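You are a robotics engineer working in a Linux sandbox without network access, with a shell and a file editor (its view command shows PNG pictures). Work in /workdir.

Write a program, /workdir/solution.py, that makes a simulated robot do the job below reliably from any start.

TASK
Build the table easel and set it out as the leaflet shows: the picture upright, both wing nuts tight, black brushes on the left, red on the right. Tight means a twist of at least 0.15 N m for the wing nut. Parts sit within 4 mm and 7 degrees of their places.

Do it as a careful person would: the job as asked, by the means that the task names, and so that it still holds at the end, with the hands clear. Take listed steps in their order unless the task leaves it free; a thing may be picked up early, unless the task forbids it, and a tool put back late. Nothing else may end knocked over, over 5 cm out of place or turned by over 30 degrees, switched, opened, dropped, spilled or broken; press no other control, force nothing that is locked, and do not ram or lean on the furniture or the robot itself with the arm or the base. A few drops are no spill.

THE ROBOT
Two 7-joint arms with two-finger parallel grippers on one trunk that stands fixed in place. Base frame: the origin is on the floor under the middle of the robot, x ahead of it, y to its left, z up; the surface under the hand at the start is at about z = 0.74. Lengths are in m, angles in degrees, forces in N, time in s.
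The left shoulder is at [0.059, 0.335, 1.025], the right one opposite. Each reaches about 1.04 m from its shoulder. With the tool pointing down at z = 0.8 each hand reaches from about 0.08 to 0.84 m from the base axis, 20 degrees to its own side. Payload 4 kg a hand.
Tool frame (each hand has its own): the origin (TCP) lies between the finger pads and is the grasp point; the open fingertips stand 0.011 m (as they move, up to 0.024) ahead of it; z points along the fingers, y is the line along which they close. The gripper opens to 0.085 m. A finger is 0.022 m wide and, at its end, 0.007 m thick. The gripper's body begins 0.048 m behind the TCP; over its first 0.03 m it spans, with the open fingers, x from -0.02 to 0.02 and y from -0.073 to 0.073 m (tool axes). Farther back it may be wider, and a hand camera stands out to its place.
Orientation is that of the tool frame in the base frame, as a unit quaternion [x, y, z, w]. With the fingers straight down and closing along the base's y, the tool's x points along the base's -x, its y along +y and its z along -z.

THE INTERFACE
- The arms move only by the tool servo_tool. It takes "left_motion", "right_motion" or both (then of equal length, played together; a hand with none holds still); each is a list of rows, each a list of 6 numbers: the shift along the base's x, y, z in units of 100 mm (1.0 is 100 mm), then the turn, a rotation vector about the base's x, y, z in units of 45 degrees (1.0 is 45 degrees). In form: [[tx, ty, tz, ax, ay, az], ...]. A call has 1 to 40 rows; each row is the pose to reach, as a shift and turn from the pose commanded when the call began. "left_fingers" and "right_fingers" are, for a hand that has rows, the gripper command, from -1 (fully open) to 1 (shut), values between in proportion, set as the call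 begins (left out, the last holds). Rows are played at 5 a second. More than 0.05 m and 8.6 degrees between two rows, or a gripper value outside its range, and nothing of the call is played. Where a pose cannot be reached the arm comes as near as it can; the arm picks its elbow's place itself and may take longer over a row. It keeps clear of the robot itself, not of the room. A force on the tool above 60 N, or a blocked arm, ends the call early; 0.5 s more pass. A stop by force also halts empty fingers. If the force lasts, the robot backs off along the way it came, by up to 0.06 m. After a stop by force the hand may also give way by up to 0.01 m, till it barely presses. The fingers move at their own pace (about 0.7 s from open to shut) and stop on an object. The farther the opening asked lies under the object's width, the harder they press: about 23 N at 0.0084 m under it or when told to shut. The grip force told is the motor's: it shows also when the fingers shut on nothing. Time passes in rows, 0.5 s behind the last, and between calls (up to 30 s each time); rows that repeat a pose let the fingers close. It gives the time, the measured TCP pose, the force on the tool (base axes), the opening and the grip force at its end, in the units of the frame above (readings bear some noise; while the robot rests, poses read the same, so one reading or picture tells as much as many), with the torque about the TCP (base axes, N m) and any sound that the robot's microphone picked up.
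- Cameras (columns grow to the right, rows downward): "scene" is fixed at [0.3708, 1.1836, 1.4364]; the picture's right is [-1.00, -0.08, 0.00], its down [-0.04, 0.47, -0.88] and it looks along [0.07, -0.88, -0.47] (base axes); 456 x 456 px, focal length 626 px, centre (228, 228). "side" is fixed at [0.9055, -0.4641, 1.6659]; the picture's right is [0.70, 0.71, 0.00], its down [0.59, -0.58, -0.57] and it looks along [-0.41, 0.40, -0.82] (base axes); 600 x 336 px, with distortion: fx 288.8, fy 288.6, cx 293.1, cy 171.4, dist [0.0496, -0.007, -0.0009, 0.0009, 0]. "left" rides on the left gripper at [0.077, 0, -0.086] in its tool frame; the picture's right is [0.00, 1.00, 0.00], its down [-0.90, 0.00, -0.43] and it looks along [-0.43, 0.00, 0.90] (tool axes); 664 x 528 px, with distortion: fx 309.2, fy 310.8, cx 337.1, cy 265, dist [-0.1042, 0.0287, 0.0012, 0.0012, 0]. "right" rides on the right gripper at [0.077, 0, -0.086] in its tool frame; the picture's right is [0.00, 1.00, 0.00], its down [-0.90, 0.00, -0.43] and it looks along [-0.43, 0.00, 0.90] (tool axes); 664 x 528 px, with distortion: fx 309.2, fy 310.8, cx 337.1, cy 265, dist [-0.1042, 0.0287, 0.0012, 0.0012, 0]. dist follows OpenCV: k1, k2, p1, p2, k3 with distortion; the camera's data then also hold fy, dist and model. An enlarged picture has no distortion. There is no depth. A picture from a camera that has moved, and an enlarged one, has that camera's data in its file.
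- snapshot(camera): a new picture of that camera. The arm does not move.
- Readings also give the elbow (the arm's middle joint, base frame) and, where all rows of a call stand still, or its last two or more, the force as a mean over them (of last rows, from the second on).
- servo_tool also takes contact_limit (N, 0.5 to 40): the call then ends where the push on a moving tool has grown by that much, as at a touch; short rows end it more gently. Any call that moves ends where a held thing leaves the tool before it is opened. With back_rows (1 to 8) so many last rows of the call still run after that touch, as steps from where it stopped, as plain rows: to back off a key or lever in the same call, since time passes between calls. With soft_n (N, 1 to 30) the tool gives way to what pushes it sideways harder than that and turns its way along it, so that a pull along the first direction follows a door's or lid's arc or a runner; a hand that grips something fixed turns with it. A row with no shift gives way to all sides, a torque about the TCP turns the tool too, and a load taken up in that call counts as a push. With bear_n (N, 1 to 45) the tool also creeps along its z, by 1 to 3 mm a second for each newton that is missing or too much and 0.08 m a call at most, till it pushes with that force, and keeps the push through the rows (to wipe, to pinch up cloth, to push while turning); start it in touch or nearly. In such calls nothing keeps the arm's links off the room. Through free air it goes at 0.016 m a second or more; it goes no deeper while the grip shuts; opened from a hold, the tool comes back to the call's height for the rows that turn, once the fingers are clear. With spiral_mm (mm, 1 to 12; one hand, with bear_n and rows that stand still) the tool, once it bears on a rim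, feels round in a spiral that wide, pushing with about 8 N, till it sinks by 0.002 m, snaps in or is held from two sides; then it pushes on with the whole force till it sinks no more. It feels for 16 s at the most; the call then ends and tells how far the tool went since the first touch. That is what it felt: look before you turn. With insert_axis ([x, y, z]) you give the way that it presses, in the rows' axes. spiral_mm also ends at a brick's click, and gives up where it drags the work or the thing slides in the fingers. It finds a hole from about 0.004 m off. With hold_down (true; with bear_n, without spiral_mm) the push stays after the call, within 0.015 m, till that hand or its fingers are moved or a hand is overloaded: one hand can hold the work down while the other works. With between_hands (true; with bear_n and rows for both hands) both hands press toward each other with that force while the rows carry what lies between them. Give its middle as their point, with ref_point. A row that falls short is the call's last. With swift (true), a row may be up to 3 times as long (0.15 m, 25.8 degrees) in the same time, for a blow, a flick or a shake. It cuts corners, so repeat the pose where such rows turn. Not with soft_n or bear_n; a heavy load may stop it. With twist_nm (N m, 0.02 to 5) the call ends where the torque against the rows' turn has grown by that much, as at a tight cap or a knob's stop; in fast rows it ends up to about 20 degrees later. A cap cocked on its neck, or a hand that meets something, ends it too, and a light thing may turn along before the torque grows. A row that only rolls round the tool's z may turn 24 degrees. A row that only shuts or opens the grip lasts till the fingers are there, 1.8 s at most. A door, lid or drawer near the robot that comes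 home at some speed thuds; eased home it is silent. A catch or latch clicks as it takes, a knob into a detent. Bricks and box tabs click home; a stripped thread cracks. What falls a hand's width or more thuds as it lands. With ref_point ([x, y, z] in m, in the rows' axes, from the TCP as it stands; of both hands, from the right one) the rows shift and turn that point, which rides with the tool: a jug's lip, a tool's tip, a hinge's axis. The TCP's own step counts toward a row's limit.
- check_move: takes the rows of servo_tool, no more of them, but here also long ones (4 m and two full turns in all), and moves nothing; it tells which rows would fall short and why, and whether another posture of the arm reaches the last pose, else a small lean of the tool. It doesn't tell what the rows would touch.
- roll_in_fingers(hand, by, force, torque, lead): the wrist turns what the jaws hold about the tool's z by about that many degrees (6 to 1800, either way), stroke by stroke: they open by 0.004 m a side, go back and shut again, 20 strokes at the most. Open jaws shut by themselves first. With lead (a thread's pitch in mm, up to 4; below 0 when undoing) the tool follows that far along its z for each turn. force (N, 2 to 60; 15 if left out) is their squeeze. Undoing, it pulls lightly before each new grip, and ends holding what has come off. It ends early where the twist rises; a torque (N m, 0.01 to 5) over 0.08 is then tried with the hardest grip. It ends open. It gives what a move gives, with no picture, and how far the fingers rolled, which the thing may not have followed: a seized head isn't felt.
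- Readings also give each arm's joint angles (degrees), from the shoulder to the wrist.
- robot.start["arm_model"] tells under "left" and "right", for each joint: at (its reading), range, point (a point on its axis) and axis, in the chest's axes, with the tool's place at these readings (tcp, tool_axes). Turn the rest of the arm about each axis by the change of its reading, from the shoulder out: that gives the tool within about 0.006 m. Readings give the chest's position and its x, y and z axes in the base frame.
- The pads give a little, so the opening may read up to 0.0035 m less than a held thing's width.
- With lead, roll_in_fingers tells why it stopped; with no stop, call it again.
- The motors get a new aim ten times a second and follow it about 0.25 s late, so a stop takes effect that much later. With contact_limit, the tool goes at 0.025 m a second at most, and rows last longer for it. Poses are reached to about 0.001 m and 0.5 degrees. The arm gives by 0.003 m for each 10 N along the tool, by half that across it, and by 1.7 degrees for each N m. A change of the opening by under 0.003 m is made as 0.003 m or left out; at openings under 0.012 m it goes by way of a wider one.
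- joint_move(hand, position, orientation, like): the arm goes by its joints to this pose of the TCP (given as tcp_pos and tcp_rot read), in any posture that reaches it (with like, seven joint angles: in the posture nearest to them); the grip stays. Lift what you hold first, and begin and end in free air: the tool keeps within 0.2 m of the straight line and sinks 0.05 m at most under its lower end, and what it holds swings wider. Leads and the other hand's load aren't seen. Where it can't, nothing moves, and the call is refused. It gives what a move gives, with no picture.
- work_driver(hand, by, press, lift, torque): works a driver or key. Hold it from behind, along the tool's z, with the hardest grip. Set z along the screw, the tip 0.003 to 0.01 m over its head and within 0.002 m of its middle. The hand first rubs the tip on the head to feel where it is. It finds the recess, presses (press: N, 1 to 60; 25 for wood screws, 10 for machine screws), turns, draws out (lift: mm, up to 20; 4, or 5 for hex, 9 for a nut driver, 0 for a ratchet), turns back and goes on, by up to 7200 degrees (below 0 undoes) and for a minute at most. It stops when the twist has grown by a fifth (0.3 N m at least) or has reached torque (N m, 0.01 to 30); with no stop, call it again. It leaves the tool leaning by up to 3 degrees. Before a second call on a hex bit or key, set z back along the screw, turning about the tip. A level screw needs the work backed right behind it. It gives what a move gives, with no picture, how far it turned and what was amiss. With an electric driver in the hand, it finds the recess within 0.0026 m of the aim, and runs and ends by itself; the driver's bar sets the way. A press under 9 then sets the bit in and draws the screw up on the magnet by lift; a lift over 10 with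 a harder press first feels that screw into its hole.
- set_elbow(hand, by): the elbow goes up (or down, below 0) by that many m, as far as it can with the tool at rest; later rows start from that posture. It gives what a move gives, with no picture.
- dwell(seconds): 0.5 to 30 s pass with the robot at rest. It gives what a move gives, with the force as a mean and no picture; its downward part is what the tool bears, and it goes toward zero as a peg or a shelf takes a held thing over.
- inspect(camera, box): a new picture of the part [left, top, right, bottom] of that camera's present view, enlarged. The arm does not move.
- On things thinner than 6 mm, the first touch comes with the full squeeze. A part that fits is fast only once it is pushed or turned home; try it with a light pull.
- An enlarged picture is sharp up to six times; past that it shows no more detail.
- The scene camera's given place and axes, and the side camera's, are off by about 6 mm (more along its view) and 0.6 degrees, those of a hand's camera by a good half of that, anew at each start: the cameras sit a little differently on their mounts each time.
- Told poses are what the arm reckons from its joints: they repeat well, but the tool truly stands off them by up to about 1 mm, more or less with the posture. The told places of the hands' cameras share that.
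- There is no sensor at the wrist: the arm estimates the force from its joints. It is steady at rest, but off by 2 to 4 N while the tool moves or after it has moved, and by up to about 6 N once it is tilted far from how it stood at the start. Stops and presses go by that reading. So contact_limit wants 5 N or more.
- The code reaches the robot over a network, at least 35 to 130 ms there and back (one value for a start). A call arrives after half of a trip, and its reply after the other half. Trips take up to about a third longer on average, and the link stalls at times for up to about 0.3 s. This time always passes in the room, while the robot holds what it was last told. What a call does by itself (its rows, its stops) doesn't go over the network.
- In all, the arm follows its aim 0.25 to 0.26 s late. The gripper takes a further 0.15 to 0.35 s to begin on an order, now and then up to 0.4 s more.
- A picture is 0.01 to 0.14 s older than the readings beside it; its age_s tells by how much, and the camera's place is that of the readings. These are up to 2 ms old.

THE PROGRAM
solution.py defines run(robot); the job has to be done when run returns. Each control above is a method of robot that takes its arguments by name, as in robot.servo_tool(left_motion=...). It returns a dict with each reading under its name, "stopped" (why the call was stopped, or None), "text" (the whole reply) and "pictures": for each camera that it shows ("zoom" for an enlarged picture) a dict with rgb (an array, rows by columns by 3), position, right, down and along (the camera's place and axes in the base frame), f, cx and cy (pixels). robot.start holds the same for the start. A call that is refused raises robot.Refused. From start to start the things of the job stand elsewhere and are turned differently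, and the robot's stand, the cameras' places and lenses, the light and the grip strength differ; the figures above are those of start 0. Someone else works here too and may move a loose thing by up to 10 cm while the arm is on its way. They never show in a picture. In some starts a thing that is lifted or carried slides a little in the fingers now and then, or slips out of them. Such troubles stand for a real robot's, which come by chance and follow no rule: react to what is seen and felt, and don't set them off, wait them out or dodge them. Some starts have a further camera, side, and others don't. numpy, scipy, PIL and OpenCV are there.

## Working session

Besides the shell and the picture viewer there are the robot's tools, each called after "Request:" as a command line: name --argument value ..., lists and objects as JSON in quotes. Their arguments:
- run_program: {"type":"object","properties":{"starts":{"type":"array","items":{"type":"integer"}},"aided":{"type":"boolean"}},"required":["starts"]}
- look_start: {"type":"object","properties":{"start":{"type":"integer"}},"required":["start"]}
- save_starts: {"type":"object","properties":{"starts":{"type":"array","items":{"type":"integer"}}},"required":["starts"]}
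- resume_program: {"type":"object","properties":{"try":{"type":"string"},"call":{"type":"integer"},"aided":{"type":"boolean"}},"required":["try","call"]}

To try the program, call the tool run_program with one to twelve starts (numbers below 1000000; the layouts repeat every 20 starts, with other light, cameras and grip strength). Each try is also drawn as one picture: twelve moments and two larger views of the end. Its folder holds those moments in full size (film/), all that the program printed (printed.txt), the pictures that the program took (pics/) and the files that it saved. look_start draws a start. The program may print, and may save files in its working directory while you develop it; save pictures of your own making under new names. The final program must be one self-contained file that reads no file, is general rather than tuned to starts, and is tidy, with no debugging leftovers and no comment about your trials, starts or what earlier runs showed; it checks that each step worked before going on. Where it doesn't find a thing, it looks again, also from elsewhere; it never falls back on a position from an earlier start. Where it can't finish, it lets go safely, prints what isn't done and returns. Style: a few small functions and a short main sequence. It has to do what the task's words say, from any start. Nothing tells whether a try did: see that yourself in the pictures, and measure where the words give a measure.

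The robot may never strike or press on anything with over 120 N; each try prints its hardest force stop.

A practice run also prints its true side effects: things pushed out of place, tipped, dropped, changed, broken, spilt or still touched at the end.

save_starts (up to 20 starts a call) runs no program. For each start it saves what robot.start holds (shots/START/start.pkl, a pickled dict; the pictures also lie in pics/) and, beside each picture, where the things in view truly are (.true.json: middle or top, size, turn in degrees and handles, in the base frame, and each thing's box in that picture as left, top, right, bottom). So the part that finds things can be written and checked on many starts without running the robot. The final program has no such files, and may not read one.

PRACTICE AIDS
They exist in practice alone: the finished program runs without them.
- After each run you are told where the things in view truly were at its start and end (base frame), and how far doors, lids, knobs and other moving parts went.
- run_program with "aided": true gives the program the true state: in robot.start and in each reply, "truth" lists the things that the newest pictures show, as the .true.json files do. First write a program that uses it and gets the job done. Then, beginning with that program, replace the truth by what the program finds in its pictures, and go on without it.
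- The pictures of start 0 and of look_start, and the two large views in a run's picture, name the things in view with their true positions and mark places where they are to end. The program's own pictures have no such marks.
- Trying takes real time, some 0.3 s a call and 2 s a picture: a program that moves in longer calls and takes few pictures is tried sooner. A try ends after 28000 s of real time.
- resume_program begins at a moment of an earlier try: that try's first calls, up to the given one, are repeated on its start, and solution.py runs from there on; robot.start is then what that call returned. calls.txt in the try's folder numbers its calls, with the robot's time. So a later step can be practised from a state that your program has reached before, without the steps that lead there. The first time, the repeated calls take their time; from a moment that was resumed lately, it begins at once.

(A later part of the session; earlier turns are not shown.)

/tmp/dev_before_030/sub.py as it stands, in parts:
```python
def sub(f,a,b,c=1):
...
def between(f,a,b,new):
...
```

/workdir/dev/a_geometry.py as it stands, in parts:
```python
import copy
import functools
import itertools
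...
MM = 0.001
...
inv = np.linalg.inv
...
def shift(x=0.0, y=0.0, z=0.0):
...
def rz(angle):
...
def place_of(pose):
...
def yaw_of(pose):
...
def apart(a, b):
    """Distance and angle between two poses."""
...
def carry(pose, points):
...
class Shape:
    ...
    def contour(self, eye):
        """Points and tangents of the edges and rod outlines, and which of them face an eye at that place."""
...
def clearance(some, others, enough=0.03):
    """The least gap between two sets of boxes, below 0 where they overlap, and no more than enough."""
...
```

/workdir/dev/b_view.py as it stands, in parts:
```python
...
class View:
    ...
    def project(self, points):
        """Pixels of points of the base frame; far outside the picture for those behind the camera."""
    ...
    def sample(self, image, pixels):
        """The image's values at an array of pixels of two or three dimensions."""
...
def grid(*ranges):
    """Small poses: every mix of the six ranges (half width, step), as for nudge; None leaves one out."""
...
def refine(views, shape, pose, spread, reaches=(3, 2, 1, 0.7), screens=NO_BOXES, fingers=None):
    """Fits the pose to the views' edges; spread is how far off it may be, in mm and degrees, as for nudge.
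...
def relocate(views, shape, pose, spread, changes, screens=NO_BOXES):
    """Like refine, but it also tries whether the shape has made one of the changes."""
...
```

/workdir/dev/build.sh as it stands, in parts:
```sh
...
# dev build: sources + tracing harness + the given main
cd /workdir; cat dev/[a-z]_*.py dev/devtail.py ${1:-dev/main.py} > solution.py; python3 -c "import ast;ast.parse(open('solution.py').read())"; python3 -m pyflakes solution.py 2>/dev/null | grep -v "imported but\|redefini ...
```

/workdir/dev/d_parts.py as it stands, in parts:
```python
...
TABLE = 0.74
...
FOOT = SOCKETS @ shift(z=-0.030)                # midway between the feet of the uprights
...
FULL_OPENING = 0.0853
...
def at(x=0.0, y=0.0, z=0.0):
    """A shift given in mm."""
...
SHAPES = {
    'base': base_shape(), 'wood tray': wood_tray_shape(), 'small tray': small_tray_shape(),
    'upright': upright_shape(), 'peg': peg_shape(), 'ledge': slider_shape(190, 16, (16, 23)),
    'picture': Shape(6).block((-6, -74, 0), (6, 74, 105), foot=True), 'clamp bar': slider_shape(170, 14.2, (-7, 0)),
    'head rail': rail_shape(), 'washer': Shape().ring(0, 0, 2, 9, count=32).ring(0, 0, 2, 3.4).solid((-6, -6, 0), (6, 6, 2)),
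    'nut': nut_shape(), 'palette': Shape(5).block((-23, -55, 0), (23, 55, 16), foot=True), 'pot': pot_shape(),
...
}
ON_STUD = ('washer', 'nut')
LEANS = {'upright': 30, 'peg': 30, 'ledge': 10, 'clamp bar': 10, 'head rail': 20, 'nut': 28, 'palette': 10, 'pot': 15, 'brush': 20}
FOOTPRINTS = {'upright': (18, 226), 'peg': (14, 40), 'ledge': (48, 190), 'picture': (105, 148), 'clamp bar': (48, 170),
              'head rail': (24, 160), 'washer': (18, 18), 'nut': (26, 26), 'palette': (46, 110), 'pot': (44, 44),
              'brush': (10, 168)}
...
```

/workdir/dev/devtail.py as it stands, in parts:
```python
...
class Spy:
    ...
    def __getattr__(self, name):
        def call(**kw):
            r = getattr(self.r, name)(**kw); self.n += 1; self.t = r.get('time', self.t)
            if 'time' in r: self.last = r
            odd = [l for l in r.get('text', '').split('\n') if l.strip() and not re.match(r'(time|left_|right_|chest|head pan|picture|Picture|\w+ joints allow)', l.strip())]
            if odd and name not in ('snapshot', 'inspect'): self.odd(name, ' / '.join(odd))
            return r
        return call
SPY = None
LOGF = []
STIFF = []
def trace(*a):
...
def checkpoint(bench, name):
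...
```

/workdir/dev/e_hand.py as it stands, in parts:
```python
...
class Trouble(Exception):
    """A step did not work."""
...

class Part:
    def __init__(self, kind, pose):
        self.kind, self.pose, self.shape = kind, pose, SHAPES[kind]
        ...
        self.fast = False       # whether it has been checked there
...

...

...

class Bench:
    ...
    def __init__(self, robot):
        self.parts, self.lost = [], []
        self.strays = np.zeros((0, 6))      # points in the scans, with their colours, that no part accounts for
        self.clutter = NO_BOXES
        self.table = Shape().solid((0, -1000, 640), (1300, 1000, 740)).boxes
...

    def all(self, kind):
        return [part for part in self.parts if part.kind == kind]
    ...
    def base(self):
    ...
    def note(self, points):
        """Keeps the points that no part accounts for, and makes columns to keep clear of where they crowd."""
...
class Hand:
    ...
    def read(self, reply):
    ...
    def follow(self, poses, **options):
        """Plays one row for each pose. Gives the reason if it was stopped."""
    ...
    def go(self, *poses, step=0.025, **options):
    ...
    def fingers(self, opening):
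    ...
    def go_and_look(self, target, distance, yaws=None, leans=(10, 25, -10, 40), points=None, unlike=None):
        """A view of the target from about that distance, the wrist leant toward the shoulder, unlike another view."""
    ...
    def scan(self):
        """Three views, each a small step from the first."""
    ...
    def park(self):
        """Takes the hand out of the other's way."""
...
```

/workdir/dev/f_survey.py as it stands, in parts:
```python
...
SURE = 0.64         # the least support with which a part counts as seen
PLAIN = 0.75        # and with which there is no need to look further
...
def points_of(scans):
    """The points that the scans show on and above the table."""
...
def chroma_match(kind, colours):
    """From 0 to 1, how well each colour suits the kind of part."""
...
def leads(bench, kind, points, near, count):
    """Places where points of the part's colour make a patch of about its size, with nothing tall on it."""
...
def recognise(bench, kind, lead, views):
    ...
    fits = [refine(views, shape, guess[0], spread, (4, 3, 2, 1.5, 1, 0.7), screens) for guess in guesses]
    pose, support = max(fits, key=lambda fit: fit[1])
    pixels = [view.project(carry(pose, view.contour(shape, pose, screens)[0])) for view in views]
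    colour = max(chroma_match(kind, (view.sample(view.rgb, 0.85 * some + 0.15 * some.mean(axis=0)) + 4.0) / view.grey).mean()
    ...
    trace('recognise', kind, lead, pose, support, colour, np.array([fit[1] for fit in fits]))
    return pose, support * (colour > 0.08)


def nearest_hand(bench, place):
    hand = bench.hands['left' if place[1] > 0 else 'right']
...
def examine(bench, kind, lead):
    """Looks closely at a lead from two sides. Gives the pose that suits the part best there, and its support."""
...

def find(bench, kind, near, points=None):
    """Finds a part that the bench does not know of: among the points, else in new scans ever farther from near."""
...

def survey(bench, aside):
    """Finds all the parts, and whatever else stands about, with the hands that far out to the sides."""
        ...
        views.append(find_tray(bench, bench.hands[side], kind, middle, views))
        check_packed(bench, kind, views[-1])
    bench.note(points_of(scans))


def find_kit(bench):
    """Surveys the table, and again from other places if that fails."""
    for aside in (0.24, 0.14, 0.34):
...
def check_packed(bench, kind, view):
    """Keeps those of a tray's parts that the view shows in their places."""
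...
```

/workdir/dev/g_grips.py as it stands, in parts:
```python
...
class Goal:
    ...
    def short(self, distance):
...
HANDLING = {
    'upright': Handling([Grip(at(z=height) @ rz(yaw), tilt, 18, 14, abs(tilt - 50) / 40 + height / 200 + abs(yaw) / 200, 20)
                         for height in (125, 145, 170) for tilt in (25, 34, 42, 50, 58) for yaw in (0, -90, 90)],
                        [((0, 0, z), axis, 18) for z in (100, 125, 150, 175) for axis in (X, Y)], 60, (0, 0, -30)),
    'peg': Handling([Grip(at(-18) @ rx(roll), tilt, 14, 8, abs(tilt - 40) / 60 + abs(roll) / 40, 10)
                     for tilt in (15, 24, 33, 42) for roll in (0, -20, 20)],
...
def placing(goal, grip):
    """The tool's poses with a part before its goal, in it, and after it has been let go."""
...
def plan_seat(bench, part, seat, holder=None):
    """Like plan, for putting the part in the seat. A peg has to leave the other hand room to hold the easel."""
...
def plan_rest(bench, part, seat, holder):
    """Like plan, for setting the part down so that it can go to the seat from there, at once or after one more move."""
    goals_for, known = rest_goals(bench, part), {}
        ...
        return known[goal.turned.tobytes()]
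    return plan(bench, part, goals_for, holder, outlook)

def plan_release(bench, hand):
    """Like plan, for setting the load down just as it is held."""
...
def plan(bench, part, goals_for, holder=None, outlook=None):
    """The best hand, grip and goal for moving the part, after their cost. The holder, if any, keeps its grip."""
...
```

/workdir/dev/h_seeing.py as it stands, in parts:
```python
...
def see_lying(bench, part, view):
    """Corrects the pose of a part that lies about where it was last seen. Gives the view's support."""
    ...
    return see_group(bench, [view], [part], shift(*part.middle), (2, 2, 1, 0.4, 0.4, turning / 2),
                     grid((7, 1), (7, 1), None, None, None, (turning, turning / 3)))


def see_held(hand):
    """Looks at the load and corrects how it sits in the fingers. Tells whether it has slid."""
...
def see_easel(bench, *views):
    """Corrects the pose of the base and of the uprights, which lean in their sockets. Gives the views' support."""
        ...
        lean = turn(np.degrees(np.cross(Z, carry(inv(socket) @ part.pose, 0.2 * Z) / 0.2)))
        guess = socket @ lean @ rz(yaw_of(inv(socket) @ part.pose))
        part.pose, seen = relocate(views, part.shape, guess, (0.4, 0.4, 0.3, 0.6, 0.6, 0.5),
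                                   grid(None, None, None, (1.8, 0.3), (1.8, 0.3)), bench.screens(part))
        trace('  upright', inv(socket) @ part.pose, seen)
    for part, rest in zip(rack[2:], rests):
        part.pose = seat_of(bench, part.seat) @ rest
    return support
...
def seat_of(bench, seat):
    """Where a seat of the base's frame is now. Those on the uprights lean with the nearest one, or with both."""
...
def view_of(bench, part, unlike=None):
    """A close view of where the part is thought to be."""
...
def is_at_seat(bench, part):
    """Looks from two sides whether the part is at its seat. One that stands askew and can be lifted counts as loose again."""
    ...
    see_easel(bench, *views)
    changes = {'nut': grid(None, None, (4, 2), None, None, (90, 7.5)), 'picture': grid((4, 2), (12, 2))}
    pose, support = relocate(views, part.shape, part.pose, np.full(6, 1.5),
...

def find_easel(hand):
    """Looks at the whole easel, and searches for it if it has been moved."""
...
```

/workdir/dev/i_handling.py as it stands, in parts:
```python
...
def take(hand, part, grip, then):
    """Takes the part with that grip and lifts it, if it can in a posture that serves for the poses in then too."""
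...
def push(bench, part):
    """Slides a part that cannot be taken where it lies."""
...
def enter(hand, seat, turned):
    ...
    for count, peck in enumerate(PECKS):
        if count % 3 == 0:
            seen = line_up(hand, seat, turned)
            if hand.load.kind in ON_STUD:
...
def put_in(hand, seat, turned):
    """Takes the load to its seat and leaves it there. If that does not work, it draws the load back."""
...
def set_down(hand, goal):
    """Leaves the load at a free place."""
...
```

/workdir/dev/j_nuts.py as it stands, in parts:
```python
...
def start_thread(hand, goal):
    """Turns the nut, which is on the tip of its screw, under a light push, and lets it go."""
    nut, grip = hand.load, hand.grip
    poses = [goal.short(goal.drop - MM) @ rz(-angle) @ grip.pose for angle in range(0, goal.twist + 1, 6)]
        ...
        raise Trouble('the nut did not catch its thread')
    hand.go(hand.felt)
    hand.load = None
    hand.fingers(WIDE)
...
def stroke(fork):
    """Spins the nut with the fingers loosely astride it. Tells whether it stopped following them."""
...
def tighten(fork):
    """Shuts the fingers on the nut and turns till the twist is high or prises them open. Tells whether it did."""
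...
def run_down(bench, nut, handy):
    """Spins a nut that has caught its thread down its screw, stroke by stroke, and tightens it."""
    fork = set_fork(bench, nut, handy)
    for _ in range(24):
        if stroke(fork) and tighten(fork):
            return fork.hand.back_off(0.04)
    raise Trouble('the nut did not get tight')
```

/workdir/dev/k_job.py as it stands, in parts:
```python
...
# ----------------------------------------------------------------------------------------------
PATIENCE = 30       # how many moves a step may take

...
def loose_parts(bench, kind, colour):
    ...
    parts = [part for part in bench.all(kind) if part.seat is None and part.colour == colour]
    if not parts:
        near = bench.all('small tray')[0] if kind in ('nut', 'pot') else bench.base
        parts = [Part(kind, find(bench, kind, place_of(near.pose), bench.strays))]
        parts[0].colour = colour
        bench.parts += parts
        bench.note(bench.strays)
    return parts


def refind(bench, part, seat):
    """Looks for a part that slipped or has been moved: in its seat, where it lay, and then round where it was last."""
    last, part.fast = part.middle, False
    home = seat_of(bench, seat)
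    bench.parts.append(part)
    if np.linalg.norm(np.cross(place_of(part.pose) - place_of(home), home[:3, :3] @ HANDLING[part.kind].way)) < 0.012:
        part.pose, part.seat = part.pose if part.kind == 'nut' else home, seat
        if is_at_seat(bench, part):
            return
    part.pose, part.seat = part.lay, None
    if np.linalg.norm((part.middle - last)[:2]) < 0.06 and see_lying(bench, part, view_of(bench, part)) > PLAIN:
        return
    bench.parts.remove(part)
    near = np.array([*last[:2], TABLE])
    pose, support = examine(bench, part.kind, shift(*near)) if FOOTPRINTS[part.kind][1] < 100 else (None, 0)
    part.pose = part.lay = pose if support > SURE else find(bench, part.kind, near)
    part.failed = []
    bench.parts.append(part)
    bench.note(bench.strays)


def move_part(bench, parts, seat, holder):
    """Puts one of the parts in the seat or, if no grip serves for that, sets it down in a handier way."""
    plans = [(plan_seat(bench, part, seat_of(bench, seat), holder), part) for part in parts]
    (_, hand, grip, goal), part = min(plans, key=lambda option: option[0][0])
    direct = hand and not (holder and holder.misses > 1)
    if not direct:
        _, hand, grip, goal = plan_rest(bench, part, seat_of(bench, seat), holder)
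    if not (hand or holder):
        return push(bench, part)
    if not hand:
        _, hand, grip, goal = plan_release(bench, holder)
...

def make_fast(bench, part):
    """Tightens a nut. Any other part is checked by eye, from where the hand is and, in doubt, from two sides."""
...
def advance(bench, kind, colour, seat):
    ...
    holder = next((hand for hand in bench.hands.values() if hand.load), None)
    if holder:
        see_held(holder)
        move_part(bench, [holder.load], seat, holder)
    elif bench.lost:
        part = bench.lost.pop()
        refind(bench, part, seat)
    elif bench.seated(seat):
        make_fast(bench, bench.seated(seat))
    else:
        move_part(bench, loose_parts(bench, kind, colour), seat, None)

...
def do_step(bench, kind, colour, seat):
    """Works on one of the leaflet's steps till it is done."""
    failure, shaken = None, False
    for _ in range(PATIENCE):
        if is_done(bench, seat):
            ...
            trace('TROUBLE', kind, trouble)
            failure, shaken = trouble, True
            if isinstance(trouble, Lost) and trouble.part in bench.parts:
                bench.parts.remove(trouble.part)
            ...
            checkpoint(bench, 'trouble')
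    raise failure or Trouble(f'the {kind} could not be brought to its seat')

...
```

View /tmp/a.png

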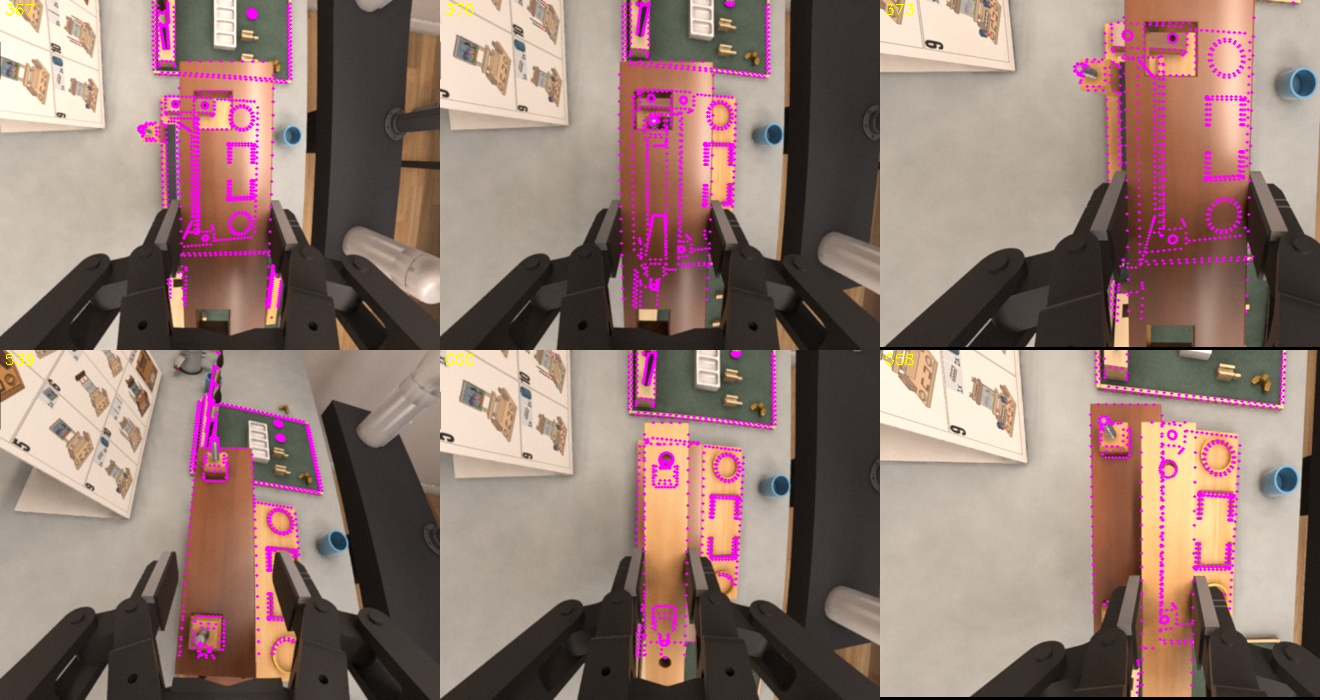

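```bash
cd /workdir; for f in runs/0{28,29,30,32}*/log.txt; do awk -v f=$f '/\] peck /{n++} /checkpoint done/{if(n>2 && /brush|washer/) print f,$1,$NF,n; n=0}' $f; done; f=$(for f in runs/0{28,29,30,32}*/log.txt; do awk -v f=$f '/\] peck /{n++} /checkpoint done/{if(n>9 && /brush/) print f; n=0}' $f; done); awk '/hover brush/{p=1;s=""} p&&/peck|feed|SLID|TROUBLE|lined|held|group/{s=s"\n"$0} /peck 15/{print s; exit}' $f | sed 's/ [0-9]*s\]/]/; s/  */ /g' | cut -c1-100 | head -40
```

```text
runs/030_start32/log.txt [573 washer 4
runs/030_start34/log.txt [453 washer 3
runs/030_start41/log.txt [1383 brush 16

[1226] held brush <4.7 0.1 4.9|-0.0 -6.0 0.0> 0.966
[1226] SLID
[1229] group base 19 inf <-0.3 0.1 0.4|0.0 0.0 0.0> 0.71
[1229] group upright 12 inf <0.0 -0.3 0.2|-0.1 -0.3 -0.0> 0.595
[1229] group base 19 0.085 <-0.1 -0.0 0.0|0.0 0.0 0.0> 0.786
[1231] lined <-0.1 0.1 0.4|-0.0 0.2 0.0>
[1232] peck 0
[1235] feed 28.9 <-0.3 0.4 28.9|-0.1 0.2 -0.0>
[1236] held brush <0.2 -0.0 -0.2|0.3 0.1 -0.2> 0.981
[1240] peck 1
[1243] feed 28.1 <1.5 -0.1 28.2|-0.1 -0.3 -0.1>
[1244] held brush <0.4 -0.1 -0.3|0.7 0.3 -0.5> 1
[1248] peck 2
[1251] feed 28.5 <1.7 -0.2 28.6|0.2 -0.5 -0.3>
[1252] held brush <0.4 -0.1 -0.3|0.7 0.3 -0.5> 0.98
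[1255] held brush <0.4 -0.2 -0.1|0.5 0.3 -0.3> 0.712
[1258] group base 19 inf <0.0 0.1 0.2|0.0 0.1 -0.0> 0.739
[1258] group upright 12 inf <0.0 -0.0 -0.0|-0.0 -0.0 -0.0> 0.601
[1258] group base 19 0.085 <-0.0 -0.0 0.0|0.0 0.0 0.0> 0.774
[1260] lined <-0.0 0.1 0.1|-0.0 0.0 0.0>
[1261] peck 3
[1264] feed 28 <1.0 -0.4 28.0|0.1 -0.1 -0.3>
[1265] held brush <0.4 -0.1 -0.3|0.6 0.3 -0.4> 0.98
[1269] peck 4
[1272] feed 28.2 <-0.6 0.4 28.1|0.2 0.3 -0.1>
[1273] held brush <0.4 -0.1 -0.3|0.6 0.3 -0.4> 0.98
[1277] peck 5
[1279] feed 27.7 <1.4 0.0 27.8|-0.0 -0.4 -0.2>
[1280] held brush <0.4 -0.1 -0.3|0.7 0.2 -0.5> 0.98
[1283] held brush <0.7 -0.1 -0.3|0.4 0.6 -0.3> 1
[1286] group base 19 inf <0.2 -0.1 -0.0|0.0 -0.0 -0.0> 0.759
[1286] group upright 12 inf <-0.0 -0.1 -0.0|-0.0 -0.1 0.1> 0.647
[1286] group base 19 0.085 <0.0 0.0 -0.0|0.0 0.0 -0.0> 0.794
[1288] lined <0.1 -0.1 -0.2|-0.0 -0.1 -0.1>
[1291] peck 6
[1292] feed 27.1 <1.2 0.5 27.2|0.1 -0.4 0.1>
[1293] held brush <0.4 -0.1 -0.3|0.6 0.3 -0.4> 1
[1296] peck 7
[1299] feed 27.8 <1.3 -0.3 27.8|-0.1 -0.2 -0.0>
```

```bash
cd /workdir; sed -n 1,30p dev/a_geometry.py; cat > /tmp/e.py <<'E'
exec(open('/workdir/dev/sub.py').read())
sub('d_parts.py',"ON_STUD = ('washer', 'nut')\n","ON_STUD = ('washer', 'nut')\nLOOSE = ('pot', 'nut')                                  # the parts that come unpacked, two of each\nCHANCE = {'nut': 0.12, 'peg': 0.12, 'washer': 0.12}     # the support that any jumble of edges may add to a small part\n")
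sub('e_hand.py','''class Part:
''','''class Missing(Trouble):
    """A part is nowhere to be seen."""


class Part:
''')
sub('e_hand.py',"        self.parts, self.lost = [], []\n","        self.parts, self.lost = [], []\n        self.finds = []                     # the kinds and places of what searches have turned up\n")
between('f_survey.py',"    pose, support = max(fits, key=lambda fit: fit[1])\n    pixels","def nearest_hand",'''    return max(((pose, credit(bench, kind, pose, views)) for pose, _ in sorted(fits, key=lambda fit: -fit[1])[:2]),
               key=lambda fit: fit[1])


def credit(bench, kind, pose, views):
    """The support for a part at the pose, each view by itself, less where it has the wrong colour or has misled before."""
    shape, screens, supports, colours = SHAPES[kind], bench.screens(), [], []
    for view in views:
        pixels = view.project(carry(pose, view.contour(shape, pose, screens)[0]))
        if len(pixels) > 24:
            inner = view.sample(view.rgb, 0.85 * pixels + 0.15 * pixels.mean(axis=0))
            colours.append(chroma_match(kind, (inner + 4.0) / view.grey).mean())
            supports.append(refine([view], shape, pose, np.repeat((1, 100 / FOOTPRINTS[kind][1]), 3), (1.5, 1, 0.7), screens)[1])
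    trace('recognise', kind, pose, np.array(supports), np.array(colours), clearance(pose @ shape.boxes, np.concatenate([screens, bench.table])) * 1000)
    if not supports or clearance(pose @ shape.boxes, np.concatenate([screens, bench.table])) < -4 * MM:
        return 0.0
    misled = sum(other == kind and np.linalg.norm(place - place_of(pose)) < 0.02 for other, place in bench.finds)
    return np.mean(supports) - CHANCE.get(kind, 0) - 0.1 * (max(colours) < 0.08) - 0.03 * min(misled, 3)


''')
between('f_survey.py',"def find(bench","def survey",'''def find(bench, kind, near, points=None, scans=13):
    """Finds a part that the bench does not know of: among the points, else in new scans ever farther from near."""
    places = [np.array([x, y, TABLE]) for x in (0.35, 0.55, 0.75) for y in (-0.5, -0.2, 0.1, 0.4)]
    places = [near] + sorted(places, key=lambda place: np.linalg.norm(place - near))
    tried, best = [], (None, SURE)
    for place in [None] * (points is not None) + places[:scans]:
        with contextlib.suppress(Trouble):
            if place is not None:
                hand = nearest_hand(bench, place)
                hand.go_and_look(place, 0.4)
                points = points_of([hand.scan()])
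            for lead in leads(bench, kind, points, near, 4):
                if best[1] < PLAIN and sum(apart(lead, other)[0] < 0.015 for other in tried) < 2:
                    tried.append(lead)
                    best = max(best, examine(bench, kind, lead), key=lambda fit: fit[1])
        if best[0] is not None:
            bench.finds.append((kind, place_of(best[0])))
            return best[0]
    raise Missing(f'the {kind} was not found')


''')
sub('f_survey.py','''        check_packed(bench, kind, views[-1])
    bench.note(points_of(scans))
''','''        check_packed(bench, kind, views[-1])
    bench.note(points_of(scans))
    for kind in sorted(2 * LOOSE, reverse=True):
        with contextlib.suppress(Missing):
            bench.add(Part(kind, find(bench, kind, place_of(bench.all('small tray')[0].pose), bench.strays, scans=0)))
''')
sub('e_hand.py','''    def all(self, kind):''','''    def add(self, part):
        self.parts.append(part)
        self.note(self.strays)

    def all(self, kind):''')
sub('f_survey.py',"""    return pose, support * (colour""","",1) if 0 else 0
sub('h_seeing.py','''                     grid((7, 1), (7, 1), None, None, None, (turning, turning / 3)))
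''','''                     grid((7, 1), (7, 1), None, None, None, (turning, turning / 3))) - CHANCE.get(part.kind, 0)
''')
sub('h_seeing.py','''        guess = socket @ lean @ rz(yaw_of(inv(socket) @ part.pose))
        part.pose, seen = relocate(views, part.shape, guess, (0.4, 0.4, 0.3, 0.6, 0.6, 0.5),
                                   grid(None, None, None, (1.8, 0.3), (1.8, 0.3)), bench.screens(part))
        trace('  upright', inv(socket) @ part.pose, seen)
''','''        guess = socket @ lean @ rz(yaw_of(inv(socket) @ part.pose))
        pose, seen = relocate(views, part.shape, guess, (0.4, 0.4, 0.3, 0.6, 0.6, 0.5),
                              grid(None, None, None, (1.8, 0.3), (1.8, 0.3)), bench.screens(part))
        part.pose = pose if seen > 0.58 else guess
        trace('  upright', inv(socket) @ pose, seen)
''')
sub('h_seeing.py',"'nut': grid(None, None, (4, 2), None, None, (90, 7.5))","'nut': grid(None, None, (6, 2), None, None, (90, 7.5))")
sub('i_handling.py','''        if count % 3 == 0:
''','''        if count % 6 == 3 and hand.load.kind in ('ledge', 'clamp bar', 'head rail'):
            look_across(hand.other)
        if count % 3 == 0:
''')
sub('h_seeing.py','''def find_easel(hand):''','''def look_across(hand):
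    """Has a free hand look at the uprights, which the other's load may hide from its own camera."""
    with contextlib.suppress(Trouble):
        hand.fingers(FULL_OPENING)
        see_easel(hand.bench, hand.go_and_look(carry(hand.bench.base.pose @ FOOT, 0.17 * Z), 0.33, leans=(45, 55, 30, 65)))
    hand.park()


def find_easel(hand):''')
between('j_nuts.py',"    nut, grip = hand.load","    hand.go(hand.felt)\n    hand.load",'''    poses = [goal.short(goal.drop - MM) @ rz(-angle) @ hand.grip.pose for angle in range(0, goal.twist + 1, 6)]
    hand.follow(poses, twist_nm=0.6)
''')
sub('j_nuts.py','''        if stroke(fork) and tighten(fork):
''','''        if stroke(fork) and tighten(fork) and (inv(seat_of(bench, nut.seat)) @ nut.pose)[2, 3] < 3.5 * MM:
''')
sub('j_nuts.py',"and tightens it.\"\"\"\n    fork = set","and tightens it on its washer.\"\"\"\n    fork = set")
between('k_job.py',"    if not parts:\n        near","def make_fast",'''    if not parts:
        near = bench.all('small tray')[0] if kind in LOOSE else bench.base
        parts = [Part(kind, find(bench, kind, place_of(near.pose), bench.strays))]
        parts[0].colour = colour
        bench.add(parts[0])
    return parts


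def refind(bench, part, seat):
    """Looks for a part that slipped or has been moved: in its seat, where it lay, and then round where it was last."""
    last, part.fast = part.middle, False
    bench.parts.append(part)
    if seat is not None:
        home = seat_of(bench, seat)
        if np.linalg.norm(np.cross(place_of(part.pose) - place_of(home), home[:3, :3] @ HANDLING[part.kind].way)) < 0.012:
            part.pose, part.seat = home @ at(z=4 * (part.kind == 'nut')), seat
            if is_at_seat(bench, part):
                return
    part.pose, part.seat = part.lay, None
    if np.linalg.norm((part.middle - last)[:2]) < 0.06 and see_lying(bench, part, view_of(bench, part)) > PLAIN:
        return
    bench.parts.remove(part)
    near = np.array([*last[:2], TABLE])
    pose, support = examine(bench, part.kind, shift(*near)) if FOOTPRINTS[part.kind][1] < 100 else (None, 0)
    part.pose = part.lay = pose if support > PLAIN else find(bench, part.kind, near)
    part.failed = []
    bench.add(part)


def in_the_way(bench, part, seat):
    """A loose pot or nut without which the part could go to the seat, or None."""
    for other in [other for other in bench.parts if other.kind in LOOSE and other.seat is None and other is not part]:
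        bench.parts.remove(other)
        hand = plan_seat(bench, part, seat_of(bench, seat))[1]
        bench.parts.append(other)
        if hand:
            return other
    return None


def set_aside(bench, part, seat, holder):
    """Sets a part down elsewhere: if it is wanted for a seat, in a handier way for that."""
    _, hand, grip, goal = plan_rest(bench, part, seat if seat is None else seat_of(bench, seat), holder)
    if not (hand or holder):
        return push(bench, part)
    if not hand:
        _, hand, grip, goal = plan_release(bench, holder)
    if not hand:
        raise Trouble(f'there is no place within reach for the {part.kind}')
    if not holder:
        take(hand, part, grip, placing(goal, grip))
    set_down(hand, goal)
    checkpoint(bench, 'set down ' + part.kind)


def move_part(bench, parts, seat, holder):
    """Puts one of the parts in the seat or, if no grip serves for that, sets it or what hinders it aside."""
    plans = [(plan_seat(bench, part, seat_of(bench, seat), holder), part) for part in parts]
    (_, hand, grip, goal), part = min(plans, key=lambda option: option[0][0])
    if hand and not (holder and holder.misses > 1):
        if not holder:
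            take(hand, part, grip, placing(goal, grip))
        return put_in(hand, seat, goal.turned)
    hindrance = None if holder else in_the_way(bench, part, seat)
    return set_aside(bench, hindrance, None, None) if hindrance else set_aside(bench, part, seat, holder)


''')
sub('k_job.py','''    if holder:
        see_held(holder)
        move_part(bench, [holder.load], seat, holder)
    elif bench.lost:
        part = bench.lost.pop()
        refind(bench, part, seat)
''','''    if holder:
        see_held(holder)
        if holder.load.kind == kind:
            move_part(bench, [holder.load], seat, holder)
        else:
            set_aside(bench, holder.load, None, holder)
    elif bench.lost:
        part = bench.lost.pop()
        refind(bench, part, seat if part.kind == kind else None)
''')
sub('k_job.py',"PATIENCE = 30 ","PATIENCE = 45 ")
sub('k_job.py',"    failure, shaken = None, False\n","    troubles, shaken = [], False\n")
sub('k_job.py',"            failure, shaken = trouble, True\n","            troubles, shaken = troubles + [trouble], True\n            if sum(isinstance(other, Missing) for other in troubles) > 2:\n                raise\n")
sub('k_job.py',"    raise failure or Trouble(","    raise troubles[-1] if troubles else Trouble(")
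sub('g_grips.py',"    return plan(bench, part, goals_for, holder, outlook)","    return plan(bench, part, goals_for, holder, None if seat is None else outlook)")
sub('g_grips.py',"so that it can go to the seat from there, at once or after one more move.","so that it can go to the seat, if any, at once or after one more move.")
sub('a_geometry.py',"import copy\n","import contextlib\nimport copy\n")
sub('devtail.py',"            if 'time' in r: self.last = r\n","            if 'time' in r: self.last = r\n            if self.n > 2700 or time.time() - T0 > 9000: raise RuntimeError('dev guard')\n")
sub('devtail.py',"SPY = None\n","SPY = None\nT0 = time.time()\n")
E
python3 /tmp/e.py; dev/build.sh
```

```text
import copy
import functools
import itertools
import types

import cv2
import numpy as np
from scipy.spatial.transform import Rotation

# ----------------------------------------------------------------------------------------------
# Poses: 4 x 4 matrices. Lengths in m, angles in degrees.
# ----------------------------------------------------------------------------------------------
MM = 0.001
X, Y, Z = np.eye(3)
inv = np.linalg.inv
NO_BOXES = np.zeros((0, 4, 4))      # a box is the matrix that maps the cube from -1 to 1 onto it


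def shift(x=0.0, y=0.0, z=0.0):
    pose = np.eye(4)
    pose[:3, 3] = x, y, z
    return pose


def turn(vector):
    pose = np.eye(4)
    pose[:3, :3] = cv2.Rodrigues(np.radians(np.asarray(vector, float)))[0]
    return pose
```

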